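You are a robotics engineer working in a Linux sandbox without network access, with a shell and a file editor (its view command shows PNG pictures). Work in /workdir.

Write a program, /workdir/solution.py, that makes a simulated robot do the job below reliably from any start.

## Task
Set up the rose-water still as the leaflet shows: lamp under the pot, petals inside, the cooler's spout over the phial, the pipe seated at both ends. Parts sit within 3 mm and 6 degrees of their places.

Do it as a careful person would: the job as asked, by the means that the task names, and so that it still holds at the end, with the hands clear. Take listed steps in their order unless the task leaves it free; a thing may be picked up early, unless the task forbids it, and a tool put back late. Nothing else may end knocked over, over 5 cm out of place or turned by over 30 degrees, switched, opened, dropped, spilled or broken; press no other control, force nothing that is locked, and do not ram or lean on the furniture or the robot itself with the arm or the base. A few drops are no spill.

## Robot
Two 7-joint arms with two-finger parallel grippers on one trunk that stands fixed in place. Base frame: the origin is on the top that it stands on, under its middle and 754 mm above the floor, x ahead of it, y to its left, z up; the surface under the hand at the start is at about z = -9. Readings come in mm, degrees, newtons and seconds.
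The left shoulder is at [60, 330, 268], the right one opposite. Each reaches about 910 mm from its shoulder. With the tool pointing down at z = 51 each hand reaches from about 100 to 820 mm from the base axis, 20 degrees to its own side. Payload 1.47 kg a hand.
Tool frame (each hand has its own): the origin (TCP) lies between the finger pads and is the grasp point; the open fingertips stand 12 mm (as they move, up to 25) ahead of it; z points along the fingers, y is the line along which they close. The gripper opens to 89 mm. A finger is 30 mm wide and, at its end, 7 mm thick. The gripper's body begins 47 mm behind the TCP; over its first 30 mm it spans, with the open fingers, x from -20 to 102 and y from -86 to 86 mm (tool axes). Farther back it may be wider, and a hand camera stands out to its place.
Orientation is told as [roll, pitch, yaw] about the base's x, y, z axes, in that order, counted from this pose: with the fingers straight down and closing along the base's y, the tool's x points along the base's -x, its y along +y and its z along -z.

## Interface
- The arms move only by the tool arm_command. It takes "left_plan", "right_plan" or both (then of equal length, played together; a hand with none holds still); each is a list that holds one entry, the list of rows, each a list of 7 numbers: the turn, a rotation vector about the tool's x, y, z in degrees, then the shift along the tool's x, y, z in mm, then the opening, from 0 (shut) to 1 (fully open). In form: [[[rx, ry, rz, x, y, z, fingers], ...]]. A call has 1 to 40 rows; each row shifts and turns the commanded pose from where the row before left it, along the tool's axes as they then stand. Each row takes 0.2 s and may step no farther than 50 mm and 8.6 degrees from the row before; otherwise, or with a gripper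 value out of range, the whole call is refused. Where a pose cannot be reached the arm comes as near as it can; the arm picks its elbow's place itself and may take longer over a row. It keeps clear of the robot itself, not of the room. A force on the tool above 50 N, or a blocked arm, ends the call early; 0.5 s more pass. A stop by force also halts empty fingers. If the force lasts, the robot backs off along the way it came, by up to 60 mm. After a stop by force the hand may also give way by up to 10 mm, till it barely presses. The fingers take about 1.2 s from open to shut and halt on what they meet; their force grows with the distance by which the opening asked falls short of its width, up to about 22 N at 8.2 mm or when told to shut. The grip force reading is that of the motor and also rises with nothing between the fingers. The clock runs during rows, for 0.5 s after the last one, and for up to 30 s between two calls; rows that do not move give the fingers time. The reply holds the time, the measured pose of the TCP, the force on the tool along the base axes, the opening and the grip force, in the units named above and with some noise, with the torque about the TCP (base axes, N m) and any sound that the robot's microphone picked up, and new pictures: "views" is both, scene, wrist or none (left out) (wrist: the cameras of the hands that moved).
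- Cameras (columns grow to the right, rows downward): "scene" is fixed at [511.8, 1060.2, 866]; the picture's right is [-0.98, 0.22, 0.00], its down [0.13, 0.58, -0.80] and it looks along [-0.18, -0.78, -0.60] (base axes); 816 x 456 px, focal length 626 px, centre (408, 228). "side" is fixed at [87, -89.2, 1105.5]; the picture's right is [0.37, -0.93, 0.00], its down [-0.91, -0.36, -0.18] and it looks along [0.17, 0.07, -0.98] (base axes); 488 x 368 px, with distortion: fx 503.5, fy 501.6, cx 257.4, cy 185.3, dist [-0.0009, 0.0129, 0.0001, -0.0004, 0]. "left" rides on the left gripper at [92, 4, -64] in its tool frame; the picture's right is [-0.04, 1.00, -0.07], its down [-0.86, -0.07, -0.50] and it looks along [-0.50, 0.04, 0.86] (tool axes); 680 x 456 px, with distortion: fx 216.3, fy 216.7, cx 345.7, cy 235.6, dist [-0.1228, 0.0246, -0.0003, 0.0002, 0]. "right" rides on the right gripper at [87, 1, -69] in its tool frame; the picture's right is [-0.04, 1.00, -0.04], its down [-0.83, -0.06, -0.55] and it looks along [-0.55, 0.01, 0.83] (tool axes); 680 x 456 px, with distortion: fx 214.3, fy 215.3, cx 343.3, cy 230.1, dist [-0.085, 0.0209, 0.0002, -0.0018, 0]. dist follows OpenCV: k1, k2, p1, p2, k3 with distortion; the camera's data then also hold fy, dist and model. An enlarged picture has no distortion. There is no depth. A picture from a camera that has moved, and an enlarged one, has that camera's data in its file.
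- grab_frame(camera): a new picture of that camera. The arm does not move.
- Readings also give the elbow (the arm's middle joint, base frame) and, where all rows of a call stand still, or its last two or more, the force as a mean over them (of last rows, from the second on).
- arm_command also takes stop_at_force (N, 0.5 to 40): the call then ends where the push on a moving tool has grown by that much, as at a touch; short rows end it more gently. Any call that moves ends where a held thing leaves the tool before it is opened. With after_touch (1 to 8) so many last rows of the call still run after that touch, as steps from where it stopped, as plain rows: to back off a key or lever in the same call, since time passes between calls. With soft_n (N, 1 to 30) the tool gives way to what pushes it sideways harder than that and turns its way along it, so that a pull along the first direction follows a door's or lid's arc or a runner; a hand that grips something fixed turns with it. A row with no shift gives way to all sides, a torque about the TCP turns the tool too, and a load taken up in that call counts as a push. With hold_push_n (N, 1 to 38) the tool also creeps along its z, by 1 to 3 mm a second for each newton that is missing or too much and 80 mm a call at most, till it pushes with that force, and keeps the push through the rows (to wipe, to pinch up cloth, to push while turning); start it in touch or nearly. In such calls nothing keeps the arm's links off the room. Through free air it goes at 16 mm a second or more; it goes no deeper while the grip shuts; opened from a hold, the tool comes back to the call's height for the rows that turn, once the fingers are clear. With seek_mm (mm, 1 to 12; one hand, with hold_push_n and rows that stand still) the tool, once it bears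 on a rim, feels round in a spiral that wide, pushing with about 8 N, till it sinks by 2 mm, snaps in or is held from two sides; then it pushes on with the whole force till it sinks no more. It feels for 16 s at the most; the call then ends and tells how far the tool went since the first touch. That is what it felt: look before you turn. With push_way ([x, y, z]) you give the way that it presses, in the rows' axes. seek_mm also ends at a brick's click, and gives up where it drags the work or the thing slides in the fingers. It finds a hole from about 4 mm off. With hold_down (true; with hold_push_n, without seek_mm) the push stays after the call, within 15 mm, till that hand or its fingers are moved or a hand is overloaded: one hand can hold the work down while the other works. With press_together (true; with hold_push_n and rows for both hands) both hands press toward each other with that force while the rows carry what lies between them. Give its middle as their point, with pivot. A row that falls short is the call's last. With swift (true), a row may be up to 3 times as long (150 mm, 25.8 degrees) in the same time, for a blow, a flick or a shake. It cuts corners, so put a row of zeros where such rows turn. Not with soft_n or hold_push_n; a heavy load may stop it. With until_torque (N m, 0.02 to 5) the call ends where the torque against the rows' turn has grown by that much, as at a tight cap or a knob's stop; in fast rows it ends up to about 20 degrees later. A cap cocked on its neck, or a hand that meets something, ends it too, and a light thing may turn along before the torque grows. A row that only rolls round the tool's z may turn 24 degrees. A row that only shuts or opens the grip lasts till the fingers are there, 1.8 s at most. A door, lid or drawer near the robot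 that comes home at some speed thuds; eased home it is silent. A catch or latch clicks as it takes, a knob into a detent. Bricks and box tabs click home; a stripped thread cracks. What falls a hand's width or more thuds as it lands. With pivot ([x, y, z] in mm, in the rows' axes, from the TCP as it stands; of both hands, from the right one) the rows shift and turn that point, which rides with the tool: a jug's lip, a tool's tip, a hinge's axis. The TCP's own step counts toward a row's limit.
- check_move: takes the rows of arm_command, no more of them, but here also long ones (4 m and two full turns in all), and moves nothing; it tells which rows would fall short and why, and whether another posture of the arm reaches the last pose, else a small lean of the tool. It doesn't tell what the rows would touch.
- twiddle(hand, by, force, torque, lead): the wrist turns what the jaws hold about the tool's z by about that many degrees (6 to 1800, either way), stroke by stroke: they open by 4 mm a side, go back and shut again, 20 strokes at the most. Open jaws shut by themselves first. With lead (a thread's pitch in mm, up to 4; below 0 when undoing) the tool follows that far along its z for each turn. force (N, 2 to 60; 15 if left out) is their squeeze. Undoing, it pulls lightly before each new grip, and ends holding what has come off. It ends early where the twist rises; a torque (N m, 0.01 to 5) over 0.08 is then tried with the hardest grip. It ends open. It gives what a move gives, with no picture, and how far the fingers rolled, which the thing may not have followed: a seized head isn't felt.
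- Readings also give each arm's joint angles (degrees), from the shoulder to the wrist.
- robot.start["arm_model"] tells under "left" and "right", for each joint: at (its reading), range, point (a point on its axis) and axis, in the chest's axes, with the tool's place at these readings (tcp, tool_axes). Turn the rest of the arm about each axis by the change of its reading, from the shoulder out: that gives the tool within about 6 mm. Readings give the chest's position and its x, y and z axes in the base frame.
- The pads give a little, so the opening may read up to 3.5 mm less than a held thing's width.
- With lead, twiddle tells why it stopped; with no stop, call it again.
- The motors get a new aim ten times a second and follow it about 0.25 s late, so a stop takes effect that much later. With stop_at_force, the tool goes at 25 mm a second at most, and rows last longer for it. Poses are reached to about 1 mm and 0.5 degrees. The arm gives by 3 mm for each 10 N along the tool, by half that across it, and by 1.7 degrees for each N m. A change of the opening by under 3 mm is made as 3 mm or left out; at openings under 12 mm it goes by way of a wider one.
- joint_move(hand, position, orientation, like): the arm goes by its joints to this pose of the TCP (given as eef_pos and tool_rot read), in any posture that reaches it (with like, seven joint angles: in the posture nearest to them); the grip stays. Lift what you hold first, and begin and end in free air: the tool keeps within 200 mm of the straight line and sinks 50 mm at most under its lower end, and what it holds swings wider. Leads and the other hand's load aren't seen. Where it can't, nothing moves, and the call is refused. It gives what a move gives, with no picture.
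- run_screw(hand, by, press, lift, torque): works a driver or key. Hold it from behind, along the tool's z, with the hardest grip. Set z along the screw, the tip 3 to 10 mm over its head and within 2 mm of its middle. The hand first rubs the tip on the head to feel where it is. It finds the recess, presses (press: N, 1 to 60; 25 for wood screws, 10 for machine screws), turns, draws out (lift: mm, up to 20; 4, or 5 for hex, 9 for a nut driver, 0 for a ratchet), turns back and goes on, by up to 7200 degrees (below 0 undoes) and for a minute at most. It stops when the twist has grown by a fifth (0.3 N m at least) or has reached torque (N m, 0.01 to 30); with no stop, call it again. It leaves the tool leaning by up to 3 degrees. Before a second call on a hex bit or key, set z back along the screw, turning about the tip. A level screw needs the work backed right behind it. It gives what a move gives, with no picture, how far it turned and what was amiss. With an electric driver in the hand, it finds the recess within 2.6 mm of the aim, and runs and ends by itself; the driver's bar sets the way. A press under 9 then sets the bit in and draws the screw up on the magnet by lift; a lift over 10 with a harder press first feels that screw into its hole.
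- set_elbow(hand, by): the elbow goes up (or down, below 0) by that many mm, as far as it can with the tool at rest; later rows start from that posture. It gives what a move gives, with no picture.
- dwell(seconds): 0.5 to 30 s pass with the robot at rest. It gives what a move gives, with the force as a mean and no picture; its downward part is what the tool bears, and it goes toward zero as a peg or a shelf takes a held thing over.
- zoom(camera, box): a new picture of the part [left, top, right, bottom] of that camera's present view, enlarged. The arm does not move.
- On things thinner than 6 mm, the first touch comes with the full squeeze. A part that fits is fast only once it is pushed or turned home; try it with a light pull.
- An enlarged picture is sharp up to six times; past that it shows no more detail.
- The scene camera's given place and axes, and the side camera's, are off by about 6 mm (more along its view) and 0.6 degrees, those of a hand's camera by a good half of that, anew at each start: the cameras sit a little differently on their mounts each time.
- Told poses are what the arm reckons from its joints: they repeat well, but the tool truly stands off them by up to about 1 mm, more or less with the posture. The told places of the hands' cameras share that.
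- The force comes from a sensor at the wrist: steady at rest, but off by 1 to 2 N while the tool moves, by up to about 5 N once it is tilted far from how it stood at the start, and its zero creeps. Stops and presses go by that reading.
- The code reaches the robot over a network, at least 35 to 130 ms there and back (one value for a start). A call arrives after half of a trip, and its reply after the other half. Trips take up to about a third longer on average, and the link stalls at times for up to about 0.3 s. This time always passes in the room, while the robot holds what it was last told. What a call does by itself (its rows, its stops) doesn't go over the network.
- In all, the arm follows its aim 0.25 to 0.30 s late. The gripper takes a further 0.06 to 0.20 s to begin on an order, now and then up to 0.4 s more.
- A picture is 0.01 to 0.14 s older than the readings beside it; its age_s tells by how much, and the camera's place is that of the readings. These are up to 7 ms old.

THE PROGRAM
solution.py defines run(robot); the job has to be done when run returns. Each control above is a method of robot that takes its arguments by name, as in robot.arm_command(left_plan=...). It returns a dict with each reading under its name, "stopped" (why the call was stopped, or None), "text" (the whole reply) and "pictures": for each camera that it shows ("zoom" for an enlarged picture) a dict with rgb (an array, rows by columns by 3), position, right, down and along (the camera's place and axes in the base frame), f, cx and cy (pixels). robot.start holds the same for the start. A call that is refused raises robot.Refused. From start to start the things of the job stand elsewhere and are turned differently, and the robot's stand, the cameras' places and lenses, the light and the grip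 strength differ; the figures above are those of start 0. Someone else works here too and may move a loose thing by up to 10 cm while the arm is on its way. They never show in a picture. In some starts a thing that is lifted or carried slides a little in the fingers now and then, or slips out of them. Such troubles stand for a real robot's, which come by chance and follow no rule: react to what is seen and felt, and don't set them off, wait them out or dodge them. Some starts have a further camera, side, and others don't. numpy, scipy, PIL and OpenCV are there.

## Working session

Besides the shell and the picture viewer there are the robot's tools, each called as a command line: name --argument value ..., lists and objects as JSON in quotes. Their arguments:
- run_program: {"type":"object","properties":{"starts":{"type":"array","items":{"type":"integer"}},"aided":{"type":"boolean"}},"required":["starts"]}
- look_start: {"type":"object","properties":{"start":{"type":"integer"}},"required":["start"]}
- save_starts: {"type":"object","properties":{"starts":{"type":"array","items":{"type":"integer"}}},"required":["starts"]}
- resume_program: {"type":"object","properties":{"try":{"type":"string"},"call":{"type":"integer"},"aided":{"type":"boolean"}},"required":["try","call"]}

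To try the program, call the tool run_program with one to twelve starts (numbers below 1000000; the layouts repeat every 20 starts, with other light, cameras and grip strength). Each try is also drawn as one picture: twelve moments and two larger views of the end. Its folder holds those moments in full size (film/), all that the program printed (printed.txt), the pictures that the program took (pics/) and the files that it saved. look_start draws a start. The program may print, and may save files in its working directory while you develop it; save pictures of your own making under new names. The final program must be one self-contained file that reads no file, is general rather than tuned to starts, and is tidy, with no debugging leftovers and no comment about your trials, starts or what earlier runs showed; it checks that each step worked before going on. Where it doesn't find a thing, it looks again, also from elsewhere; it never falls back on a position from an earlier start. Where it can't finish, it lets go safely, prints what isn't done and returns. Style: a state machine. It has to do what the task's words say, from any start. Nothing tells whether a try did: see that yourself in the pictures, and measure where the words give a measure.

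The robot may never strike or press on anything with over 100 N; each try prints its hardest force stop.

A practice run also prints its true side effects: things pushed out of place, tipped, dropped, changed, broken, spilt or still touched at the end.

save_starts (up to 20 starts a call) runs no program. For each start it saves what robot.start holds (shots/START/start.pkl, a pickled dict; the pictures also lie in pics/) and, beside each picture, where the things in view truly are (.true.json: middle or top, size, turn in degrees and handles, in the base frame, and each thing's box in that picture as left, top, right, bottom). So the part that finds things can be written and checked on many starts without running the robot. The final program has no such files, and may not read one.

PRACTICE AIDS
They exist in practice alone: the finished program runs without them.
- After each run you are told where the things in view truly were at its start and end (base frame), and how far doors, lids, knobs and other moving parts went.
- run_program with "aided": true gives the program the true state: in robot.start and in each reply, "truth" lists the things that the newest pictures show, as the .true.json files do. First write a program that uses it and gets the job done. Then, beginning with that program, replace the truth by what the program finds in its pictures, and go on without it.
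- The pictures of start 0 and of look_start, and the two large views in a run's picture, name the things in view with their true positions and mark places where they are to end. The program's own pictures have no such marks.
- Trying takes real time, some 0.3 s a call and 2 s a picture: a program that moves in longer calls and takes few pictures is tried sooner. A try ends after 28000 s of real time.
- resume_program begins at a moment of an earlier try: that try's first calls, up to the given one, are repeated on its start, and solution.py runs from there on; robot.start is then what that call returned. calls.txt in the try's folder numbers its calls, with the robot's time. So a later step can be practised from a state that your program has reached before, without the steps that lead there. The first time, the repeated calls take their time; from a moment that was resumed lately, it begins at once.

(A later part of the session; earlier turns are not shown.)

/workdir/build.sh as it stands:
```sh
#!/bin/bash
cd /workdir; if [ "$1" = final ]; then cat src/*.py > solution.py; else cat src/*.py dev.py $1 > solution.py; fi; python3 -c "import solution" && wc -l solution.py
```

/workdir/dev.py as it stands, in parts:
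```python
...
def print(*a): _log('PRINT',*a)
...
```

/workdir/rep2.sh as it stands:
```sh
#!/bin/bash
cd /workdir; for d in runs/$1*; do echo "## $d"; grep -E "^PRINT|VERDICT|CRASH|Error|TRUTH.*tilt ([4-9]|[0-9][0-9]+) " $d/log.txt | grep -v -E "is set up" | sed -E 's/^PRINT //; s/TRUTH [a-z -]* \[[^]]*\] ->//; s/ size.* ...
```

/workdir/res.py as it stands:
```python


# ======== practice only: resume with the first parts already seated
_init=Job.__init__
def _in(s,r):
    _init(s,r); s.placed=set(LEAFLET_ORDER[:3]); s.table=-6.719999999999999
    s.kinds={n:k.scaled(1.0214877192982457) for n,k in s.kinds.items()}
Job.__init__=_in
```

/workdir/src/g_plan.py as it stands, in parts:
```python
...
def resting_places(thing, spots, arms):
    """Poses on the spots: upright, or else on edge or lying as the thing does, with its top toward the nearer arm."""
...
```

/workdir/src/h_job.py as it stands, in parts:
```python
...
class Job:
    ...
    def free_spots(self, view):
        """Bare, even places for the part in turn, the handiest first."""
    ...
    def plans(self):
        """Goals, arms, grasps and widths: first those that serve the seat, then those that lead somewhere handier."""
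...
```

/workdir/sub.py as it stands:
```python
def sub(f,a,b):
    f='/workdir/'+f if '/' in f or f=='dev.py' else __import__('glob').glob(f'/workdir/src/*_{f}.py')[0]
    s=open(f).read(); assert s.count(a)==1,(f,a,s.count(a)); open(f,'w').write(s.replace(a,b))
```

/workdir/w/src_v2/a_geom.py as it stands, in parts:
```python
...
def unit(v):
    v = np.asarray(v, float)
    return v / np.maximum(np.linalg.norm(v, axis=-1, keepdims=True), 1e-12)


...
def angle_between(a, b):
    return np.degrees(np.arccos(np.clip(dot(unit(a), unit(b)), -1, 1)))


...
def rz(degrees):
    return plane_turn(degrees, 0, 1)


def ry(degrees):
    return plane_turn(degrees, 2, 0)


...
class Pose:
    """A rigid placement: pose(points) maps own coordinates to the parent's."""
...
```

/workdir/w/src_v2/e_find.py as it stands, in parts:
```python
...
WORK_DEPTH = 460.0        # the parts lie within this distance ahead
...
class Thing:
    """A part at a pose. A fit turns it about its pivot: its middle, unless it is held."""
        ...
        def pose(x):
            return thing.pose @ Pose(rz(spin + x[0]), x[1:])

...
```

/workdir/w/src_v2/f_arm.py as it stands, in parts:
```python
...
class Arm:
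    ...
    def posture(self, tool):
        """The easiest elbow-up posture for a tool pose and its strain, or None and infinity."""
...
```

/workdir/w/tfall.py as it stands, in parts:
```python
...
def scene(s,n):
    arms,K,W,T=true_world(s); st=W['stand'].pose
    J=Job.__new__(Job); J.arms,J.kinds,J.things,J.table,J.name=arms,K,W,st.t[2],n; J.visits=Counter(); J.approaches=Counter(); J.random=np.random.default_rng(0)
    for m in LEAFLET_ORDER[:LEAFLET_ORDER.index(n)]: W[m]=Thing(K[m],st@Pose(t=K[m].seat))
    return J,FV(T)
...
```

```bash
cd /workdir && awk '/^== APPROACH pot t=(605|727|769|861)/{p=1;print;next} /^==/{p=0} p' runs/041_start205542/log.txt | cut -c1-260 | head -60; echo ....; awk '/^== INSPECT pot t=1010/{p=1} /^== LOCATE basket/{p=0} p' runs/041_start205542/log.txt | grep -v -E "search#|fit#[0-9]+ (stand|lamp|phial|basket|dome|cooler|pipe)|seated" | cut -c1-170 | head -70
```

```text
== APPROACH pot t=605.1 real=500
  follow l 2 -> [171.6 542.6 244.3] err [ 0.   0.  -0.1] 0.0d w 71.5 F [ 0.5 -0.2 -0.6] 
  swing l [200. 447. 244.]  [ -9. -65.   4. 162. -23.  90.  75.]
  follow l 2 -> [199.7 446.9 158. ] err [-0.23 -0.34 -0.06] 0.3d w 71.5 F [ 0.6 -0.2 -0.3] 
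  cannot follow 1 [169.4  450.58  32.36] left hand would fall short: row 1 (row 1: joint 2, 4 at its end (1 is at the shoulder); short by 41.0 mm and 0.0 degrees; another posture of the arm reaches the last pose)
  follow l 2 -> [199.2 446.9 244.5] err [-0.5   0.    0.13] 0.1d w 71.5 F [ 0.7 -0.3 -0.5] 
  swing l [200. 447. 244.]  [ -0. -64.  -2. 161. -27.  93. -99.]
  follow l 2 -> [199.5 448.  158.3] err [-0.43  0.76  0.24] 0.5d w 71.5 F [ 0.5 -0.4 -0.2] 
  cannot follow 1 [169.4  450.58  32.36] left hand would fall short: row 1 (row 1: joint 2, 4 at its end (1 is at the shoulder); short by 43.0 mm and 0.0 degrees; another posture of the arm reaches the last pose)
  follow l 2 -> [199.6 448.1 243.9] err [ 0.1   0.1  -0.47] 0.1d w 71.5 F [ 0.6 -0.4 -0.2] 
  swing l [199. 441. 244.]  [ 18. -67.   1. 166. -35. 100.  96.]
  follow l 2 -> [199.4 440.9 158.6] err [ 0.04 -0.34  0.22] 0.5d w 71.5 F [ 0.4 -0.2  0. ] 
  cannot follow 1 [168.77 444.59  32.45] left hand would fall short: row 1 (row 1: joint 2, 4 at its end (1 is at the shoulder); short by 52.0 mm and 0.0 degrees; another posture of the arm reaches the last pose)
  follow l 2 -> [199.2 441.1 244.9] err [-0.2   0.2   0.53] 0.1d w 71.5 F [ 0.6 -0.5 -0.2] 
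  follow r 2 -> [ 184.6 -710.   398.5] err [0.2 0.1 0. ] 0.0d w 70.7 F [-0.4  0.  -0.1] 
  swing l [184. 711. 398.]  [-69. -14.  -3. 103.  -1.  90.   1.]
  swing r [200. 447. 244.]  [74. 62.  7. 29. 10. 67. -7.]
  cannot follow 2 [199.93 447.24 158.06] right hand would fall short: row 2 (row 2: the arm would meet the other arm; short by 10.0 mm and 0.0 degrees; no clear posture reaches the last pose from here; it does with the tool turned by [25.0, 17.0, 3.0] degrees 
  REFUSED joint_move it found no way there; nothing moved
  swing r [200. 447. 244.] ('FAILED', array([ 79.27,  60.29, -12.72,  31.61,  29.39,  67.65, 168.  ])) [74. 62.  7. 29. 10. 67. -7.]
  swing r [ 436. -193.  398.]  [ 20. -14.   0. 103.  -0.  90.   0.]
  REFUSED joint_move it found no way there; nothing moved
  swing r [200. 447. 244.] ('FAILED', array([ 79.27,  60.29, -12.72,  31.61,  29.39,  67.65, 168.  ])) [ 20. -14.   0. 103.  -0.  90.   0.]
  REFUSED joint_move it found no way there; nothing moved
  swing r [199. 441. 244.] ('FAILED', array([ 75.33,  40.12,   3.25,  73.48,  25.91,  30.31, -20.  ])) [ 20. -14.   0. 103.  -0.  90.   0.]
  swing r [ 436. -193.  398.]  [ 20. -14.   0. 103.  -0.  90.   0.]
  REFUSED joint_move it found no way there; nothing moved
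  swing r [199. 441. 244.] ('FAILED', array([ 75.33,  40.12,   3.25,  73.48,  25.91,  30.31, -20.  ])) [ 20. -14.   0. 103.  -0.  90.   0.]
== APPROACH pot t=727.5 real=646
  follow l 2 -> [220.3 558.7 244.2] err [ 0.1  0.1 -0.2] 0.5d w 71.2 F [ 0.6 -0.3 -0.4] 
  swing l [238. 439. 244.]  [-10. -66.   3. 163. -21.  80.  47.]
  follow l 2 -> [237.6 438.8 156.4] err [-0.75  0.19 -0.45] 0.3d w 71.2 F [ 0.3 -0.3 -0.4] 
  cannot follow 1 [212.75 456.85  32.69] left hand would fall short: row 1 (row 1: joint 4 at its end (1 is at the shoulder); short by 57.0 mm and 0.0 degrees; another posture of the arm reaches the last pose)
  follow l 2 -> [237.4 438.8 244.2] err [-0.2   0.   -0.17] 0.1d w 71.2 F [ 0.4  0.  -0.4] 
  swing l [268. 421. 244.]  [  4. -42.   4. 153. -28.  87.  67.]
  follow l 2 -> [267.8 420.6 150.9] err [-0.55  0.05 -0.64] 0.3d w 71.2 F [ 0.5 -0.2  0.1] 
== APPROACH pot t=769.1 real=690
  follow l 2 -> [289.8 421.2 244.6] err [0. 0. 0.] 0.0d w 71.2 F [ 0.4 -0.1 -0.2] 
  swing l [233. 442. 244.]  [ -4. -70.   2. 166. -26.  82.  57.]
  follow l 2 -> [231.9 442.1 157.7] err [-0.68  0.18 -0.95] 0.2d w 71.2 F [ 0.4 -0.2 -0.3] 
  cannot follow 1 [205.97 457.25  32.84] left hand would fall short: row 1 (row 1: joint 2, 4 at its end (1 is at the shoulder); short by 71.0 mm and 0.0 degrees; no clear posture reaches the last pose from here; it does with the tool turned by [8.0, 11.0, 6.0
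  follow l 2 -> [231.5 441.6 244.8] err [-0.4  -0.5   0.43] 0.1d w 71.2 F [ 0.6  0.  -0.1] 
  swing l [184. 711. 398.]  [-69. -14.  -2. 103.  -1.  90.   0.]
  REFUSED joint_move it found no way there; nothing moved
  swing r [233. 442. 244.] ('FAILED', array([76.46, 50.49, -0.67, 49.85,  7.38, 52.59, 16.  ])) [-70. -14.  -2. 103.  -0.  90.   0.]
  swing r [ 436. -193.  398.]  [ 19. -14.   1. 103.   0.  90.   0.]
  REFUSED joint_move it found no way there; nothing moved
  swing r [233. 442. 244.] ('FAILED', array([76.46, 50.49, -0.67, 49.85,  7.38, 52.59, 16.  ])) [ 19. -14.   1. 103.   0.  90.   0.]
== APPROACH pot t=861.4 real=799
  follow l 2 -> [225.8 321.  244.5] err [ 0.   0.  -0.1] 0.0d w 71.5 F [0.3 0.2 0.2] 
  swing l [185. 477. 244.]  [-14. -61.  -1. 160. -27.  90. -98.]
  follow l 2 -> [184. 477. 161.] err [-1.    0.28 -0.12] 0.3d w 71.5 F [0.5 0.1 0.2] 
  cannot follow 1 [154.5  473.22  35.11] left hand would fall short: row 1 (row 1: joint 4 at its end (1 is at the shoulder); short by 18.0 mm and 0.0 degrees; another posture of the arm reaches the last pose)
  follow l 2 -> [184.2 477.1 244.2] err [ 0.2   0.1  -0.17] 0.1d w 71.5 F [ 0.2 -0.1  0. ] 
  swing l [185. 477. 244.]  [-21. -61.   4. 161. -23.  88.  77.]
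  follow l 2 -> [185.4 477.1 161.2] err [0.4  0.38 0.08] 0.1d w 71.5 F [ 0.3  0.1 -0.1] 
  cannot follow 1 [154.5  473.22  35.11] left hand would fall short: row 1 (row 1: joint 4 at its end (1 is at the shoulder); short by 18.0 mm and 0.0 degrees; another posture of the arm reaches the last pose)
  follow l 2 -> [185.1 476.4 244.1] err [-0.3  -0.7  -0.27] 0.0d w 71.5 F [ 0.3 -0.3 -0.1] 
  swing l [186. 471. 244.]  [  3. -62.   2. 165. -36.  97.  97.]
  follow l 2 -> [185.6 471.  161. ] err [-0.15  0.19 -0.43] 0.1d w 71.5 F [ 0.1 -0.1  0.2] 
....
== INSPECT pot t=1010.6 real=948
  swing r [ 315. -176.  244.]  [ 32. -44.  -1. 153.  -1.  62.  -0.]
  swing r [159. -17. 244.]  [ 73. -30.  -1. 143.  -0.  66.  -1.]
== CHOOSE pot t=1016.7 real=954
== LOCATE pot t=1016.7 real=954
  swing r [ 184. -710.  398.]  [-69. -13.  -3. 103.  -0.  91.   0.]
  swing l [219. 481. 244.]  [-44. -46.   0. 150.   0.  84.   0.]
  swing l [201. 352. 244.]  [ -9. -66.   0. 158.   0.  95.   0.]
  fit#75 pot 2 q 0.67 dx [-0.11  3.85  1.65 -0.33 -0.07  0.43] [ 0.   -0.2   0.92  0.05] at [149.5  557.43  57.48] tilt 113.0 
  fit#79 pot 1 q 0.79 dx [-0.24  1.25  1.02  3.13  0.19 -0.18]  at [149.45 557.89  60.96] tilt 116.2 
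== APPROACH pot t=1027.3 real=968
  swing l [184. 477. 244.]  [-15. -60.  -1. 160. -26.  90. -99.]
  follow l 2 -> [183.7 477.6 158.5] err [-0.61  0.36 -0.88] 0.3d w 71.5 F [ 0.4 -0.2  0.1] 
  cannot follow 1 [153.82 473.58  34.16] left hand would fall short: row 1 (row 1: joint 4 at its end (1 is at the shoulder); short by 15.0 mm and 0.0 degrees; another po
  follow l 2 -> [183.5 477.9 244.5] err [-0.2   0.3   0.13] 0.1d w 71.5 F [ 0.4 -0.3  0.1] 
  swing l [184. 477. 244.]  [-21. -61.   3. 161. -24.  88.  77.]
  follow l 2 -> [184.5 476.9 159.5] err [ 0.19 -0.34  0.12] 0.3d w 71.5 F [ 0.2 -0.2  0. ] 
  cannot follow 1 [153.82 473.58  34.16] left hand would fall short: row 1 (row 1: joint 4 at its end (1 is at the shoulder); short by 11.0 mm and 1.0 degrees; another po
  follow l 2 -> [184.3 477.1 244.6] err [-0.2   0.2   0.23] 0.1d w 71.5 F [ 0.2 -0.1 -0.3] 
  swing l [185. 471. 244.]  [  3. -62.   1. 164. -36.  97.  97.]
  follow l 2 -> [184.8 471.8 159.7] err [-0.32  0.53 -0.06] 0.3d w 71.5 F [ 0.6 -0.1  0.1] 
  cannot follow 1 [154.57 467.6   34.3 ] left hand would fall short: row 1 (row 1: the arm would meet the robot's body; short by 52.0 mm and 0.0 degrees; another posture 
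  follow l 2 -> [184.6 471.8 243.6] err [-0.2   0.   -0.77] 0.1d w 71.5 F [ 0.5  0.3 -0.1] 
  follow r 2 -> [ 183.7 -710.6  397.6] err [-0.1  0.   0. ] 0.0d w 70.7 F [-0.4  0.1  0.3] 
  swing l [184. 711. 398.]  [-69. -14.  -2. 103.  -1.  90.   1.]
  REFUSED joint_move it found no way there; nothing moved
  swing r [185. 471. 244.] ('FAILED', array([ 76.23,  52.34,  -0.03,  50.99,  32.61,  47.1 , -32.  ])) [-69. -13.  -3. 103.  -0.  91.   0.]
  swing r [ 436. -193.  398.]  [ 19. -14.   1. 103.   0.  90.  -0.]
  REFUSED joint_move it found no way there; nothing moved
  swing r [185. 471. 244.] ('FAILED', array([ 76.23,  52.34,  -0.03,  50.99,  32.61,  47.1 , -32.  ])) [ 19. -14.   1. 103.   0.  90.  -0.]
  swing r [ 184. -710.  398.]  [-69. -14.  -2. 103.  -0.  90.   1.]
  swing l [185. 468. 244.]  [ 17. -58.   3. 168. -41. 104. 110.]
  follow l 2 -> [184.7 468.3 157.7] err [-0.49  0.35 -0.72] 0.3d w 71.5 F [ 0.5 -0.1  0.2] 
== GRASP pot t=1069.9 real=1003
  fit#81 pot 1 q 0.84 dx [-0.15  2.28  0.13 -0.69 -0.3   0.79]  at [148.65 559.85  57.07] tilt 112.3 
  fit#82 pot 1 q 0.81 dx [-0.05  1.33 -0.18  0.73  0.02 -0.04]  at [149.48 558.59  57.88] tilt 113.7 
  follow l 2 -> [154.6 466.4  34.6] err [-0.06  0.64  1.98] 0.2d w 71.5 F [ 0.  -0.1  0.3] 
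  fit#83 pot 1 q 0.86 dx [ 1.31 -0.81  1.34  0.13  0.02 -0.29]  at [151.03 557.74  59.31] tilt 113.9 
  follow l 2 -> [155.4 465.6  34.6] err [-0.32  0.66  0.75] 0.4d w 71.5 F [0.1 0.1 0.2] 
  follow l 2 -> [155.4 465.5  34.5] err [-0.21  0.33  0.38] 0.2d w 55.1 F [-0.1 -0.1  0.8] 
  follow l 1 -> [155.7 466.1  57.9] err [ 0.3  0.6 -1.6] 0.1d w 55.1 F [ 0.2 -0.3 -1.2] 
  fit#84 pot 1 q 0.17 dx [ 0.33 -0.04  0.71  0.11 -0.49 -1.14]  at [73.93 -1.51 61.88] tilt 120.7 
  fit#85 pot 1 q 0.31 dx [ -0.01   0.01   5.87  -0.31 -12.6    0.23]  at [62.02  0.67 81.43] tilt 132.8 
  fit#86 pot 1 q 0.24 dx [-1.6   0.48  3.92 -0.48 -4.76  0.  ]  at [68.28  1.   70.44] tilt 125.0 
  fit#87 pot 1 q 0.53 dx [  2.06  -0.33   3.6    0.97 -14.78   0.21]  at [54.41  0.9  84.22] tilt 135.0 
  fit#88 pot 1 q 0.32 dx [ 2.48 -0.17  2.61  0.64  1.85  0.41]  at [65.55  3.58 70.17] tilt 118.4 
  fit#89 pot 1 q 0.33 dx [-0.98 -0.32 -0.79  1.89  0.97  0.57]  at [54.97  4.09 72.45] tilt 119.2 
== CARRY pot t=1081.8 real=1018
  cannot follow 39 [370.12 -41.27 149.68] left hand would fall short: row 32, 33, 34, 35, 36, 37, 38, 39, 40 (row 32: joint 1 at its end (1 is at the shoulder); short by 
  cannot follow 39 [370.12 -41.27 149.68] left hand would fall short: row 33, 34, 35, 36, 37, 38, 39, 40 (row 33: joint 1 at its end (1 is at the shoulder); short by 20.0
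  cannot follow 39 [370.12 -41.27 149.68] left hand would fall short: row 34, 35, 36, 37, 38, 39, 40 (row 34: joint 1 at its end (1 is at the shoulder); short by 20.0 mm 
  cannot follow 39 [370.12 -41.27 149.68] left hand would fall short: row 29, 30, 31, 32, 33, 34, 35, 36, 37, 38, 39, 40 (row 29: joint 1 at its end (1 is at the shoulder
  cannot follow 39 [370.12 -41.27 149.68] left hand would fall short: row 24, 25, 26, 27, 28, 29, 30, 31, 32, 33, 34, 35, 36, 37, 38, 39, 40 (row 24: joint 2, 7 at its en
  cannot follow 39 [370.12 -41.27 149.68] left hand would fall short: row 23, 24, 25, 26, 27, 28, 29, 30, 31, 32, 33, 34, 35, 36, 37, 38, 39, 40 (row 23: the arm would me
  cannot follow 39 [370.12 -41.27 149.68] left hand would fall short: row 24, 25, 26, 27, 28, 29, 30, 31, 32, 33, 34, 35, 36, 37, 38, 39, 40 (row 24: joint 2, 7 at its en
  cannot follow 39 [370.12 -41.27 149.68] left hand would fall short: row 20, 23, 24, 25, 26, 27, 28, 29, 30, 31, 32, 33, 34, 35, 36, 37, 38, 39, 40 (row 20: joint 7 at i
  cannot follow 39 [373.67 -37.02 149.7 ] left hand would fall short: row 34, 35, 36, 37, 38, 39, 40 (row 34: joint 1 at its end (1 is at the shoulder); short by 19.0 mm 
  cannot follow 39 [373.67 -37.02 149.7 ] left hand would fall short: row 32, 33, 34, 35, 36, 37, 38, 39, 40 (row 32: joint 1 at its end (1 is at the shoulder); short by 
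  cannot follow 39 [373.67 -37.02 149.7 ] left hand would fall short: row 35, 36, 37, 38, 39, 40 (row 35: joint 1 at its end (1 is at the shoulder); short by 16.0 mm and 
  cannot follow 39 [373.67 -37.02 149.7 ] left hand would fall short: row 30, 31, 32, 33, 34, 35, 36, 37, 38, 39, 40 (row 30: joint 1 at its end (1 is at the shoulder); s
  cannot follow 39 [373.67 -37.02 149.7 ] left hand would fall short: row 23, 24, 25, 26, 27, 28, 29, 30, 31, 32, 33, 34, 35, 36, 37, 38, 39, 40 (row 23: joint 2, 7 at it
  cannot follow 39 [373.67 -37.02 149.7 ] left hand would fall short: row 24, 25, 26, 27, 28, 29, 30, 31, 32, 33, 34, 35, 36, 37, 38, 39, 40 (row 24: joint 2, 7 at its en
  cannot follow 39 [373.67 -37.02 149.7 ] left hand would fall short: row 23, 24, 25, 26, 27, 28, 29, 30, 31, 32, 33, 34, 35, 36, 37, 38, 39, 40 (row 23: joint 2, 7 at it
  cannot follow 39 [373.67 -37.02 149.7 ] left hand would fall short: row 19, 23, 24, 25, 26, 27, 28, 29, 30, 31, 32, 33, 34, 35, 36, 37, 38, 39, 40 (row 19: joint 7 at i
  cannot follow 39 [375.99 -32.   149.72] left hand would fall short: row 35, 36, 37, 38, 39, 40 (row 35: joint 1 at its end (1 is at the shoulder); short by 3.0 mm and 1
  cannot follow 39 [375.99 -32.   149.72] left hand would fall short: row 34, 35, 36, 37, 38, 39, 40 (row 34: joint 1 at its end (1 is at the shoulder); short by 10.0 mm 
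  cannot follow 39 [375.99 -32.   149.72] left hand would fall short: row 37, 38, 39, 40 (row 37: joint 1 at its end (1 is at the shoulder); short by 12.0 mm and 2.0 degr
  cannot follow 39 [375.99 -32.   149.72] left hand would fall short: row 31, 32, 33, 34, 35, 36, 37, 38, 39, 40 (row 31: joint 1 at its end (1 is at the shoulder); short
  cannot follow 39 [375.99 -32.   149.72] left hand would fall short: row 23, 24, 25, 26, 27, 28, 29, 30, 31, 32, 33, 34, 35, 36, 37, 38, 39, 40 (row 23: joint 2, 7 at it
  cannot follow 39 [375.99 -32.   149.72] left hand would fall short: row 23, 24, 25, 26, 27, 28, 29, 30, 31, 32, 33, 34, 35, 36, 37, 38, 39, 40 (row 23: joint 2, 7 at it
```

```bash
cd /workdir && cat > w/fix10.py <<'E'
import sys; sys.path.insert(0,'/workdir')
from sub import sub
sub('plan','75, 90, 120)','75, 90, 103, 120)')
sub('plan','''        inward = unit(0.75 * WORK_DEPTH * X - thing.middle * (1, 0.5, 0))
''','''        handier = unit(0.8 * WORK_DEPTH * X - thing.middle * (1, 0.3, 0))
''')
sub('plan','- 2 * way @ inward','- 5 * way @ handier')
E
python3 w/fix10.py && ./build.sh res.py && cat > w/t41.py <<'E'
import sys; sys.path.insert(0,'.'); sys.path.insert(0,'w')
from tfall import *
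for c,hd in (((175,492,44),-97),((228,491,44),-122),((152,512,44),-87)):
    J,V=scene(2,'pot'); R=rz(hd)@ry(113); th=Thing(J.kind,Pose(R)); J.things['pot']=th=Thing(J.kind,Pose(R,c-th.middle))
    J.resting_places=resting_places(th,J.free_spots(V),J.arms); t=time.time()
    print([(a.name[0],round(angle_between(g.R[:,2],-Z)),round(goal.tilt),int(a.posture(th.pose@g)[0][3])) for goal,a,g,w in J.plans()],round(time.time()-t),flush=True)
E
OMP_NUM_THREADS=1 timeout 500 python3 w/t41.py
```

```text
1969 solution.py
[('l', 90, 0, 166), ('l', 90, 0, 165), ('l', 75, 0, 167), ('r', 90, 0, 48), ('r', 75, 0, 70), ('r', 90, 0, 48), ('l', 103, 36, 158), ('l', 103, 73, 171), ('l', 103, 73, 158), ('l', 103, 73, 171)] 28
[('l', 90, 0, 172), ('l', 90, 0, 172), ('r', 90, 0, 55), ('r', 90, 0, 55), ('r', 75, 0, 75), ('l', 75, 0, 175), ('l', 103, 36, 172), ('l', 103, 36, 159), ('l', 103, 73, 172), ('l', 103, 73, 159), ('l', 103, 73, 166), ('l', 103, 73, 171)] 29
[('l', 90, 0, 164), ('l', 90, 0, 164), ('l', 75, 0, 165), ('r', 75, 0, 58), ('l', 103, 36, 169), ('l', 103, 36, 157), ('l', 103, 36, 169), ('l', 103, 73, 169), ('l', 103, 73, 157), ('l', 103, 73, 170)] 28
```

resume_program --try "038_start871419" --call 237 --aided true

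```text
start 871419: the program ran to its end; ended at 809 s after 309 calls; force stops 0; side effects: none; picture: runs/042_start871419/film.png
truly, at the start (base frame, mm): still stand middle [275.0, -44.0, 40.0], turned -90.0 degrees; spirit lamp middle [210.0, 317.0, 21.0], turned -165.0 degrees; blue phial middle [229.0, -359.0, 33.0], turned 71.0 degrees; copper still pot middle [367.0, 344.0, 52.0], turned 81.0 degrees; petal basket middle [183.0, 250.0, 34.0], turned -177.0 degrees; onion dome middle [279.0, 181.0, 35.0], turned -112.0 degrees; coil cooler middle [272.0, -254.0, 59.0], turned -28.0 degrees; swan-neck pipe middle [353.0, -326.0, 36.0], turned -87.0 degrees; still leaflet middle [557.0, -41.0, 119.0], turned -90.0 degrees; pipe board middle [265.0, -330.0, 11.0], turned -87.0 degrees
truly, at the end (base frame, mm): still stand middle [275.0, -44.0, 40.0], turned -90.0 degrees; spirit lamp middle [276.0, 39.0, 30.0], turned -126.0 degrees; blue phial middle [274.0, -152.0, 42.0], turned 143.0 degrees; copper still pot middle [276.0, 39.0, 103.0], turned 21.0 degrees; petal basket middle [276.0, 39.0, 141.0], turned -26.0 degrees; onion dome middle [276.0, 39.0, 175.0], turned -160.0 degrees; coil cooler middle [275.0, -111.0, 136.0], turned -91.0 degrees; swan-neck pipe middle [276.0, -26.0, 215.0], turned -90.0 degrees
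```

```bash
cd /workdir && ./rep2.sh 042 30 120; grep -E "^==|TRUTH|PRINT" runs/042_start871419/log.txt | cut -c1-100 | head -18; ./build.sh drop.py
```

```text
## runs/042_start871419
   [400, 77, 19] yaw -115 tilt 76
dome: the move was stopped in row 6 (left hand): the held thing left the tool; the commanded pose is now the measured on
VERDICT lamp:1/0 phial:1.4/0 pot:1/0 basket:1/0 dome:1.2/0 cooler:0.7/1 pipe:1.4/0 OK t=808.6
== PREPARE stand t=0 real=311
== SURVEY stand t=384.1 real=342
== CHOOSE stand t=423.1 real=449
== LOCATE basket t=423.1 real=449
== APPROACH basket t=458.4 real=480
== GRASP basket t=497.8 real=604
== SET_ASIDE basket t=506.9 real=615
== PUT_DOWN basket t=516.9 real=627
  TRUTH petal basket [305.0, 117.0, 19.0] -> [400.0, 77.0, 19.0] yaw -115.0 tilt 76 size [49.0, 49.0
== INSPECT basket t=526.9 real=638
== CHOOSE basket t=535.0 real=647
== LOCATE basket t=535.0 real=647
== APPROACH basket t=542.4 real=655
== GRASP basket t=561.7 real=677
== CARRY basket t=570.4 real=688
== SEAT basket t=584.0 real=708
  TRUTH petal basket [400.0, 77.0, 19.0] -> [276.0, 40.0, 141.0] yaw -26.0 tilt 0 size [49.0, 49.0, 
== CHECK basket t=599.5 real=729
1984 solution.py
```

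run_program --starts '[402,403,406,409,414,415,416,419]' --aided true

```text
start 402: the program ran to its end; ended at 1098 s after 785 calls; force stops 0; side effects: none; picture: runs/043_start402/film.png
truly, at the start (base frame, mm): still stand middle [278.0, -35.0, 41.0], turned -174.0 degrees; spirit lamp middle [183.0, 429.0, 22.0], turned 109.0 degrees; blue phial middle [226.0, -277.0, 34.0], turned 113.0 degrees; copper still pot middle [308.0, 490.0, 49.0], turned 12.0 degrees; petal basket middle [234.0, 340.0, 35.0], turned 40.0 degrees; onion dome middle [322.0, 352.0, 36.0], turned -110.0 degrees; coil cooler middle [347.0, -149.0, 59.0], turned 106.0 degrees; swan-neck pipe middle [429.0, -221.0, 37.0], turned -87.0 degrees; still leaflet middle [583.0, 85.0, 119.0], turned -89.0 degrees; pipe board middle [345.0, -226.0, 13.0], turned -87.0 degrees; pot board middle [291.0, 351.0, 0.0], turned -86.0 degrees
truly, at the end (base frame, mm): still stand middle [278.0, -35.0, 41.0], turned -174.0 degrees; spirit lamp middle [357.0, -27.0, 32.0], turned -21.0 degrees; blue phial middle [173.0, -45.0, 44.0], turned 147.0 degrees; copper still pot middle [357.0, -27.0, 102.0], turned -178.0 degrees; petal basket middle [357.0, -27.0, 139.0], turned 14.0 degrees; onion dome middle [357.0, -26.0, 171.0], turned -97.0 degrees; coil cooler middle [214.0, -40.0, 134.0], turned -176.0 degrees; swan-neck pipe middle [294.0, -32.0, 210.0], turned -174.0 degrees

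start 403: the program ran to its end; ended at 1397 s after 958 calls; force stops 0; side effects: none; picture: runs/043_start403/film.png
truly, at the start (base frame, mm): still stand middle [236.0, 65.0, 40.0], turned 166.0 degrees; spirit lamp middle [272.0, 514.0, 21.0], turned 85.0 degrees; blue phial middle [303.0, -277.0, 34.0], turned -158.0 degrees; copper still pot middle [379.0, 545.0, 50.0], turned -99.0 degrees; petal basket middle [293.0, 316.0, 35.0], turned -156.0 degrees; onion dome middle [342.0, 335.0, 36.0], turned -131.0 degrees; coil cooler middle [330.0, -179.0, 59.0], turned -65.0 degrees; swan-neck pipe middle [414.0, -182.0, 37.0], turned -84.0 degrees; still leaflet middle [587.0, 92.0, 121.0], turned -93.0 degrees; pipe board middle [327.0, -191.0, 12.0], turned -84.0 degrees; pot board middle [304.0, 420.0, -2.0], turned -91.0 degrees; small yellow t-shirt middle [568.0, 498.0, 26.0], its own corners (two of the hem, then the upper outer ends) [[646.0, 506.0, -5.0], [575.0, 495.0, -5.0], [514.0, 595.0, -5.0], [626.0, 424.0, -5.0]], the middle of its top edge [483.0, 517.0, -1.0], 20% lying open
truly, at the end (base frame, mm): still stand middle [236.0, 65.0, 40.0], turned 166.0 degrees; spirit lamp middle [317.0, 46.0, 31.0], turned -44.0 degrees; blue phial middle [129.0, 91.0, 43.0], turned 110.0 degrees; copper still pot middle [316.0, 46.0, 104.0], turned 124.0 degrees; petal basket middle [317.0, 46.0, 142.0], turned 111.0 degrees; onion dome middle [317.0, 48.0, 176.0], turned 130.0 degrees; coil cooler middle [171.0, 81.0, 138.0], turned 166.0 degrees; swan-neck pipe middle [252.0, 63.0, 216.0], turned 168.0 degrees

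start 406: the program ran to its end; ended at 1011 s after 646 calls; force stops 0; side effects: still bottle was dropped, not set down; picture: runs/043_start406/film.png
truly, at the start (base frame, mm): still stand middle [214.0, 130.0, 42.0], turned 89.0 degrees; spirit lamp middle [213.0, 504.0, 24.0], turned 81.0 degrees; blue phial middle [215.0, -335.0, 15.0], turned 180.0 degrees; copper still pot middle [372.0, 531.0, 55.0], turned 156.0 degrees; petal basket middle [210.0, 386.0, 37.0], turned 96.0 degrees; onion dome middle [303.0, 345.0, 38.0], turned 110.0 degrees; coil cooler middle [284.0, -96.0, 62.0], turned 157.0 degrees; swan-neck pipe middle [406.0, -160.0, 39.0], turned -83.0 degrees; pipe board middle [319.0, -170.0, 14.0], turned -83.0 degrees; still leaflet middle [588.0, 203.0, 121.0], turned -86.0 degrees; pot board middle [275.0, 436.0, 0.0], turned -79.0 degrees; small yellow t-shirt middle [541.0, 519.0, 28.0], its own corners (two of the hem, then the upper outer ends) [[620.0, 529.0, -3.0], [548.0, 516.0, -3.0], [485.0, 614.0, -3.0], [601.0, 446.0, -3.0]], the middle of its top edge [456.0, 535.0, 1.0], 20% lying open
truly, at the end (base frame, mm): still stand middle [214.0, 130.0, 42.0], turned 89.0 degrees; spirit lamp middle [213.0, 48.0, 33.0], turned -108.0 degrees; blue phial middle [172.0, 252.0, 45.0], turned -2.0 degrees; copper still pot middle [372.0, 531.0, 55.0], turned 156.0 degrees; petal basket middle [210.0, 386.0, 37.0], turned 96.0 degrees; onion dome middle [302.0, 348.0, 38.0], turned 109.0 degrees; coil cooler middle [284.0, -96.0, 62.0], turned 157.0 degrees; swan-neck pipe middle [406.0, -160.0, 39.0], turned -83.0 degrees

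start 409: the program ran to its end; ended at 1694 s after 1179 calls; force stops 0; side effects: none; picture: runs/043_start409/film.png
truly, at the start (base frame, mm): still stand middle [260.0, -180.0, 43.0], turned 6.0 degrees; spirit lamp middle [172.0, 136.0, 25.0], turned -112.0 degrees; blue phial middle [264.0, -567.0, 29.0], turned -68.0 degrees; copper still pot middle [281.0, 273.0, 56.0], turned -70.0 degrees; petal basket middle [229.0, 73.0, 38.0], turned -9.0 degrees; onion dome middle [317.0, 143.0, 39.0], turned 95.0 degrees; coil cooler middle [326.0, -377.0, 61.0], turned -107.0 degrees; swan-neck pipe middle [441.0, -422.0, 39.0], turned -87.0 degrees; still leaflet middle [592.0, -91.0, 130.0], turned -85.0 degrees; pipe board middle [355.0, -426.0, 15.0], turned -87.0 degrees; pot board middle [272.0, 180.0, 2.0], turned -78.0 degrees; small yellow t-shirt middle [535.0, 277.0, 30.0], its own corners (two of the hem, then the upper outer ends) [[613.0, 290.0, -1.0], [543.0, 274.0, -1.0], [475.0, 369.0, -1.0], [598.0, 207.0, -1.0]], the middle of its top edge [450.0, 290.0, 3.0], 20% lying open
truly, at the end (base frame, mm): still stand middle [260.0, -180.0, 43.0], turned 6.0 degrees; spirit lamp middle [179.0, -189.0, 34.0], turned -143.0 degrees; blue phial middle [365.0, -169.0, 46.0], turned -51.0 degrees; copper still pot middle [179.0, -188.0, 105.0], turned -93.0 degrees; petal basket middle [179.0, -189.0, 142.0], turned 173.0 degrees; onion dome middle [179.0, -188.0, 175.0], turned 150.0 degrees; coil cooler middle [324.0, -173.0, 137.0], turned 6.0 degrees; swan-neck pipe middle [243.0, -181.0, 214.0], turned 5.0 degrees

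start 414: the program ran to its end; ended at 1014 s after 534 calls; force stops 2, the hardest at 55 N; side effects: none; picture: runs/043_start414/film.png
truly, at the start (base frame, mm): still stand middle [251.0, 82.0, 43.0], turned 81.0 degrees; spirit lamp middle [207.0, 477.0, 26.0], turned 50.0 degrees; blue phial middle [256.0, -277.0, 37.0], turned 49.0 degrees; copper still pot middle [329.0, 455.0, 56.0], turned 103.0 degrees; petal basket middle [181.0, 312.0, 38.0], turned 26.0 degrees; onion dome middle [282.0, 343.0, 39.0], turned 47.0 degrees; coil cooler middle [372.0, -128.0, 61.0], turned -13.0 degrees; swan-neck pipe middle [441.0, -210.0, 40.0], turned -80.0 degrees; pipe board middle [358.0, -225.0, 16.0], turned -80.0 degrees; still leaflet middle [587.0, 127.0, 130.0], turned -82.0 degrees; pot board middle [280.0, 383.0, 3.0], turned -84.0 degrees; small yellow t-shirt middle [534.0, 482.0, 31.0], its own corners (two of the hem, then the upper outer ends) [[612.0, 495.0, 0.0], [541.0, 479.0, 0.0], [474.0, 574.0, 0.0], [597.0, 411.0, 0.0]], the middle of its top edge [448.0, 495.0, 4.0], 20% lying open
truly, at the end (base frame, mm): still stand middle [419.0, 169.0, 43.0], turned 75.0 degrees; spirit lamp middle [423.0, 161.0, 34.0], turned -43.0 degrees; blue phial middle [256.0, -277.0, 37.0], turned 49.0 degrees; copper still pot middle [325.0, 486.0, 56.0], turned 110.0 degrees; petal basket middle [197.0, 326.0, 38.0], turned 34.0 degrees; onion dome middle [292.0, 369.0, 39.0], turned 54.0 degrees; coil cooler middle [372.0, -128.0, 61.0], turned -13.0 degrees; swan-neck pipe middle [441.0, -210.0, 40.0], turned -80.0 degrees

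start 415: the program ran to its end; ended at 1388 s after 747 calls; force stops 0; side effects: still dome was dropped, not set down; still bottle was dropped, not set down; picture: runs/043_start415/film.png
truly, at the start (base frame, mm): still stand middle [277.0, 94.0, 40.0], turned -14.0 degrees; spirit lamp middle [201.0, 363.0, 22.0], turned -128.0 degrees; blue phial middle [187.0, -422.0, 26.0], turned -176.0 degrees; copper still pot middle [388.0, 444.0, 53.0], turned -61.0 degrees; petal basket middle [244.0, 268.0, 35.0], turned 88.0 degrees; onion dome middle [297.0, 332.0, 36.0], turned 144.0 degrees; coil cooler middle [302.0, -186.0, 59.0], turned 84.0 degrees; swan-neck pipe middle [414.0, -261.0, 37.0], turned -85.0 degrees; still leaflet middle [570.0, 34.0, 126.0], turned -88.0 degrees; pipe board middle [329.0, -268.0, 13.0], turned -85.0 degrees; pot board middle [301.0, 339.0, -1.0], turned -87.0 degrees; small yellow t-shirt middle [557.0, 404.0, 27.0], its own corners (two of the hem, then the upper outer ends) [[636.0, 412.0, -3.0], [564.0, 401.0, -3.0], [504.0, 501.0, -4.0], [615.0, 329.0, -4.0]], the middle of its top edge [473.0, 423.0, 0.0], 20% lying open
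truly, at the end (base frame, mm): still stand middle [277.0, 94.0, 40.0], turned -14.0 degrees; spirit lamp middle [199.0, 114.0, 31.0], turned 132.0 degrees; blue phial middle [381.0, 68.0, 43.0], turned -153.0 degrees; copper still pot middle [199.0, 114.0, 102.0], turned -133.0 degrees; petal basket middle [199.0, 116.0, 139.0], turned 56.0 degrees; onion dome middle [161.0, 261.0, 24.0], turned 24.0 degrees; coil cooler middle [302.0, -186.0, 59.0], turned 84.0 degrees; swan-neck pipe middle [414.0, -261.0, 37.0], turned -85.0 degrees

start 416: the program ran to its end; ended at 1178 s after 788 calls; force stops 0; side effects: none; picture: runs/043_start416/film.png
truly, at the start (base frame, mm): still stand middle [297.0, 35.0, 42.0], turned 4.0 degrees; spirit lamp middle [142.0, 424.0, 20.0], turned 158.0 degrees; blue phial middle [302.0, -337.0, 35.0], turned -31.0 degrees; copper still pot middle [321.0, 441.0, 54.0], turned 76.0 degrees; petal basket middle [273.0, 322.0, 36.0], turned -34.0 degrees; onion dome middle [344.0, 216.0, 37.0], turned -146.0 degrees; coil cooler middle [356.0, -172.0, 61.0], turned 45.0 degrees; swan-neck pipe middle [457.0, -272.0, 38.0], turned -80.0 degrees; pipe board middle [371.0, -287.0, 14.0], turned -80.0 degrees; still leaflet middle [596.0, 52.0, 119.0], turned -86.0 degrees; pot board middle [305.0, 326.0, 0.0], turned -85.0 degrees; small yellow t-shirt middle [556.0, 409.0, 28.0], its own corners (two of the hem, then the upper outer ends) [[635.0, 420.0, -2.0], [563.0, 406.0, -2.0], [499.0, 503.0, -3.0], [617.0, 337.0, -3.0]], the middle of its top edge [471.0, 425.0, 1.0], 20% lying open
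truly, at the end (base frame, mm): still stand middle [296.0, 36.0, 42.0], turned 4.0 degrees; spirit lamp middle [215.0, 31.0, 32.0], turned 46.0 degrees; blue phial middle [404.0, 43.0, 45.0], turned 28.0 degrees; copper still pot middle [215.0, 31.0, 105.0], turned -17.0 degrees; petal basket middle [213.0, 29.0, 142.0], turned 74.0 degrees; onion dome middle [214.0, 29.0, 176.0], turned -171.0 degrees; coil cooler middle [361.0, 40.0, 138.0], turned 4.0 degrees; swan-neck pipe middle [278.0, 34.0, 216.0], turned 5.0 degrees

start 419: the program ran to its end; ended at 2130 s after 1285 calls; force stops 0; side effects: none; picture: runs/043_start419/film.png
truly, at the start (base frame, mm): still stand middle [275.0, -44.0, 40.0], turned -90.0 degrees; spirit lamp middle [210.0, 317.0, 21.0], turned -165.0 degrees; blue phial middle [229.0, -359.0, 33.0], turned 71.0 degrees; copper still pot middle [367.0, 344.0, 52.0], turned 81.0 degrees; petal basket middle [183.0, 250.0, 34.0], turned -177.0 degrees; onion dome middle [279.0, 181.0, 35.0], turned -112.0 degrees; coil cooler middle [272.0, -254.0, 59.0], turned -28.0 degrees; swan-neck pipe middle [353.0, -326.0, 36.0], turned -87.0 degrees; still leaflet middle [557.0, -41.0, 119.0], turned -90.0 degrees; pipe board middle [265.0, -330.0, 11.0], turned -87.0 degrees; small yellow t-shirt middle [544.0, 328.0, 25.0], its own corners (two of the hem, then the upper outer ends) [[623.0, 330.0, -5.0], [551.0, 324.0, -5.0], [497.0, 428.0, -6.0], [596.0, 249.0, -6.0]], the middle of its top edge [461.0, 353.0, -2.0], 20% lying open
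truly, at the end (base frame, mm): still stand middle [275.0, -44.0, 40.0], turned -90.0 degrees; spirit lamp middle [276.0, 39.0, 30.0], turned 180.0 degrees; blue phial middle [275.0, -153.0, 42.0], turned 132.0 degrees; copper still pot middle [276.0, 39.0, 103.0], turned 32.0 degrees; petal basket middle [276.0, 38.0, 141.0], turned -146.0 degrees; onion dome middle [276.0, 39.0, 175.0], turned -153.0 degrees; coil cooler middle [275.0, -111.0, 136.0], turned -90.0 degrees; swan-neck pipe middle [275.0, -27.0, 215.0], turned -90.0 degrees
```

```bash
cd /workdir && grep -h VERDICT runs/043*/log.txt | cut -c1-130; for s in 406 414 415; do ./rep2.sh 043_start$s 16 150; done; grep -c "^== PUSH" runs/043*/log.txt; a=$(grep -n "TRUTH still stand" runs/043_start414/log.txt | head -1 | cut -d: -f1); sed -n "$((a-30)),$((a+22))p" runs/043_start414/log.txt | cut -c1-190
```

```text
VERDICT lamp:1.0/0 phial:1.1/0 pot:0.6/1 basket:0.9/1 dome:1.0/1 cooler:1.6/2 pipe:1.4/1 OK t=1098.0
VERDICT lamp:1.7/0 phial:1.1/0 pot:1.6/1 basket:1.5/1 dome:3.3/1 cooler:1.0/0 pipe:2.2/2 BAD t=1396.7
VERDICT lamp:1.6/0 phial:45.1/0 pot:511.9/0 basket:355.2/0 dome:343.2/0 cooler:310.7/68 pipe:378.7/172 BAD t=1010.6
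VERDICT lamp:1.6/0 phial:1.3/0 pot:1.0/1 basket:1.5/1 dome:1.1/1 cooler:1.1/0 pipe:0.8/1 OK t=1693.6
VERDICT lamp:72.8/0 phial:579.1/0 pot:403.4/0 basket:325.2/0 dome:325.1/0 cooler:372.0/88 pipe:402.3/155 BAD t=1013.5
VERDICT lamp:1.0/0 phial:1.1/0 pot:0.8/2 basket:2.2/2 dome:211.4/136 cooler:277.1/98 pipe:427.4/71 BAD t=1388.0
VERDICT lamp:1.1/0 phial:0.6/0 pot:1.3/3 basket:1.8/3 dome:1.7/3 cooler:1.1/0 pipe:1.4/2 OK t=1177.9
VERDICT lamp:0.4/0 phial:1.6/0 pot:0.4/1 basket:0.8/1 dome:0.8/1 cooler:1.2/1 pipe:0.3/1 OK t=2129.3
## runs/043_start406
lamp: DROPPED
phial: DROPPED
phial: it is no longer where it was
     14 phial: cannot find: phial
Not done, not in place: phial, pot, basket, dome, cooler, pipe.
VERDICT lamp:1.6/0 phial:45.1/0 pot:511.9/0 basket:355.2/0 dome:343.2/0 cooler:310.7/68 pipe:378.7/172 BAD t=1010.6
## runs/043_start414
lamp: DROPPED
   [330, 262, 23] yaw -27 tilt 20
lamp: the stand is not where it was
lamp: the move was stopped in row 13 (right hand): the force on the tool passed its limit at 55 N (the readings are from after the stop); the commande
lamp: the move was stopped in row 15 (right hand): the force on the tool passed its limit at 50 N (the readings are from after the stop); the commande
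lamp: the stand is not where it was
lamp: it is no longer where it was
      4 lamp: cannot find: lamp
lamp: it is no longer where it was
      5 lamp: cannot find: lamp
lamp: it is no longer where it was
Not done, not in place: lamp, phial, pot, basket, dome, cooler, pipe.
VERDICT lamp:72.8/0 phial:579.1/0 pot:403.4/0 basket:325.2/0 dome:325.1/0 cooler:372/88 pipe:402.3/155 BAD t=1013.5
## runs/043_start415
lamp: DROPPED
phial: DROPPED
   [460, -92, 14] yaw 18 tilt 90
phial: it is no longer where it was
   [291, -63, 14] yaw -40 tilt 90
pot: DROPPED
basket: DROPPED
dome: DROPPED
   [161, 261, 24] yaw 24 tilt 136
dome: it is no longer where it was
      4 dome: no hand can take it or push it where it is
     10 dome: no hand can take it where it is
Not done, not in place: dome, cooler, pipe.
VERDICT lamp:1/0 phial:1.1/0 pot:0.8/2 basket:2.2/2 dome:211.4/136 cooler:277.1/98 pipe:427.4/71 BAD t=1388
runs/043_start402/log.txt:0
runs/043_start403/log.txt:1
runs/043_start406/log.txt:0
runs/043_start409/log.txt:0
runs/043_start414/log.txt:0
runs/043_start415/log.txt:4
runs/043_start416/log.txt:0
runs/043_start419/log.txt:1
  follow l 18 -> [321.9 274.3 149.9] err [-0.9  -0.59  0.43] 0.2d w 16.8 F [-0.3  0.3 -0.1] 
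  follow l 1 -> [316.8 266.7 156. ] err [-0.1   0.39 -0.52] 0.2d w 16.8 F [-0.1  0.3 -0.3] 
  DROP lamp [327.35 270.49 119.4 ]
  SOUND thud
  follow l 2 -> [316.9 266.6 156. ] err [ 0.03  0.15 -0.34] 0.2d w 51.5 F [0.  0.4 0.3] 
  follow l 1 -> [316.6 266.4 206.4] err [-0.3 -0.2  0.4] 0.1d w 51.5 F [-0.2  0.2  0.3] 
  follow l 2 -> [316.5 266.4 206.3] err [-0.3  -0.13  0.16] 0.0d w 0.0 F [0.  0.3 0.2] 
PRINT lamp: DROPPED
== RECOVER lamp t=147.5 real=256
  TRUTH spirit lamp [207.0, 477.0, 26.0] -> [330.0, 262.0, 23.0] yaw -27.0 tilt 20 size [45.0, 45.0, 36.0]
  follow l 2 -> [316.5 266.4 206.3] err [-0.19 -0.08  0.1 ] 0.0d w 8.0 F [-0.1  0.2  0.2] 
  follow l 2 -> [316.8 267.2 248.4] err [0.3  0.8  0.49] 0.1d w 8.0 F [-0.1  0.1  0.3] 
== INSPECT lamp t=150.5 real=259
  swing l [286.  55. 248.]  [ 47. -14.   4. 126.   1.  78.  -0.]
  swing l [127.  65. 248.]  [ 73. -42.   2. 149.   2.  72.  -1.]
  fit#20 stand 2 q 0.84 dx [-0.31 -0.02 -0.13 -0.01 -0.05 -0.05] [ 0.   -0.03 -0.02 -0.1 ] at [251.01  82.72  -2.22] tilt 0.1 yaw 80.6
== CHOOSE lamp t=156.1 real=266
== LOCATE lamp t=156.1 real=266
  swing l [226. 383. 248.]  [-17. -84.  -0. 167.  -1.  84.   2.]
  swing l [226. 188. 248.]  [ 41. -59.   0. 158.  -0.  77.   1.]
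  fit#21 lamp 2 q 0.28 dx [ 0.69 -0.6   2.04  0.17  5.31  1.53] [ 0.   -0.01 -0.01 -0.05] at [327.54 274.99  14.75] tilt 16.0 
  search#22 lamp 1 0.87 (array([329.59, 267.13,  18.81]), 20.2, 0) 0.3s
  fit#23 lamp 1 q 0.69 dx [ 0.19  0.87 -0.8   1.72  0.18  0.03]  at [329.55 270.6    4.59] tilt 21.9 
  fit#24 pot 1 q 0.79 dx [ 0.64  2.69  1.86 -0.91 -0.13  0.03]  at [329.02 459.1    4.7 ] tilt 0.5 
  fit#25 basket 1 q 0.82 dx [ 0.2   0.25  0.68  1.46 -0.15 -0.01]  at [180.73 312.84   7.46] tilt 0.1 
  fit#26 dome 1 q 0.71 dx [-0.33  0.84 -0.24  1.6   0.54  0.03]  at [281.45 345.94   3.96] tilt 2.7 
== APPROACH lamp t=163.2 real=276
  follow r 2 -> [ 183.4 -710.4  398.3] err [-0.2 -0.1  0. ] 0.0d w 33.3 F [-0.4 -0.4 -0.1] 
  swing l [184. 710. 398.]  [-69. -14.  -2. 103.  -1.  90.   0.]
  swing r [331. 254. 248.]  [ 56.  21.   7.  92.  11.  50. -39.]
  TRUTH still stand [251.0, 82.0, 43.0] -> [314.0, 64.0, 43.0] yaw 80.0 tilt 0 size [280.0, 127.0, 89.0]
  follow r 2 -> [331.5 253.8 102.6] err [ 0.54 -0.24 -0.97] 0.1d w 33.3 F [ 0.  -0.1 -0.2] 
== GRASP lamp t=185.9 real=307
  fit#27 lamp 1 q 0.87 dx [ 0.13 -1.28 -2.39  0.14 -0.09 -0.03]  at [329.56 268.08   2.93] tilt 20.3 
  fit#28 basket 1 q 0.76 dx [-0.5  -0.33 -1.27  1.56  0.13 -0.  ]  at [179.88 312.32   5.5 ] tilt 0.4 
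  fit#29 dome 1 q 0.87 dx [-0.45 -0.16  0.71 -0.66  0.51 -0.  ]  at [281.34 343.7    4.88] tilt 0.5 
  fit#30 lamp 1 q 0.98 dx [ 0.11 -0.87 -0.18  0.11 -0.1  -0.09]  at [329.54 268.49   5.13] tilt 20.3 
  follow r 2 -> [331.  253.   45.9] err [-0.   -0.12 -1.02] 0.2d w 33.3 F [ 0.1  0.1 -0.2] 
  fit#31 lamp 1 q 0.98 dx [ 0.22 -0.24 -0.18 -0.02 -0.09 -0.07]  at [329.79 268.24   4.95] tilt 20.2 
  follow r 2 -> [331.2 253.3  46.1] err [ 0.03  0.41 -0.64] 0.2d w 33.3 F [ 0.  -0.2 -0.4] 
  follow r 2 -> [331.4 253.6  47.1] err [0.22 0.57 0.58] 0.1d w 16.3 F [0.2 0.  1.9] 
  follow r 1 -> [332.  253.4  71.9] err [ 0.6 -0.2 -0.2] 0.0d w 16.3 F [-0.2 -0.2 -0.6] 
  fit#32 lamp 1 q 0.98 dx [-0.03  0.33 -0.12  0.06 -0.21 -0.06]  at [-0.86 -0.1  44.52] tilt 179.7 
  fit#33 lamp 1 q 0.98 dx [ 0.01  0.34 -0.15  0.08 -0.29 -0.06]  at [-0.86 -0.11 44.48] tilt 179.7 
== CARRY lamp t=194.5 real=321
  follow r 27 -> [202.2 -48.  124.9] err [-0.02  0.55 -0.39] 0.3d w 16.3 F [-0.1 -0.2 -0.9] 
  follow r 9 -> [238.7   5.4 124.7] err [ 0.26 -0.02 -0.64] 0.3d w 16.3 F [-0.1 -0.2 -1.1] 
  fit#34 stand 2 q 0.06 dx [-1.    0.52 -0.33  0.    0.   -0.09] [ 0.  0. -0.  0.] at [250.    83.24  -2.55] tilt 0.1 yaw 80.5
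PRINT lamp: the stand is not where it was
== RECOVER lamp t=204.7 real=341
  follow r 1 -> [238.6   5.3 149.8] err [-0.1 -0.1  0.1] 0.0d w 16.3 F [ 0.  -0.5 -0.9] 
  fit#35 lamp 1 q 0.98 dx [-0.   -0.   -0.02 -0.08  0.09 -0.  ]  at [-0.82 -0.07 44.49] tilt 179.9 
  fit#36 lamp 1 q 0.98 dx [-0.01 -0.01 -0.02 -0.1   0.12  0.  ]  at [-0.82 -0.06 44.5 ] tilt 179.9 
```

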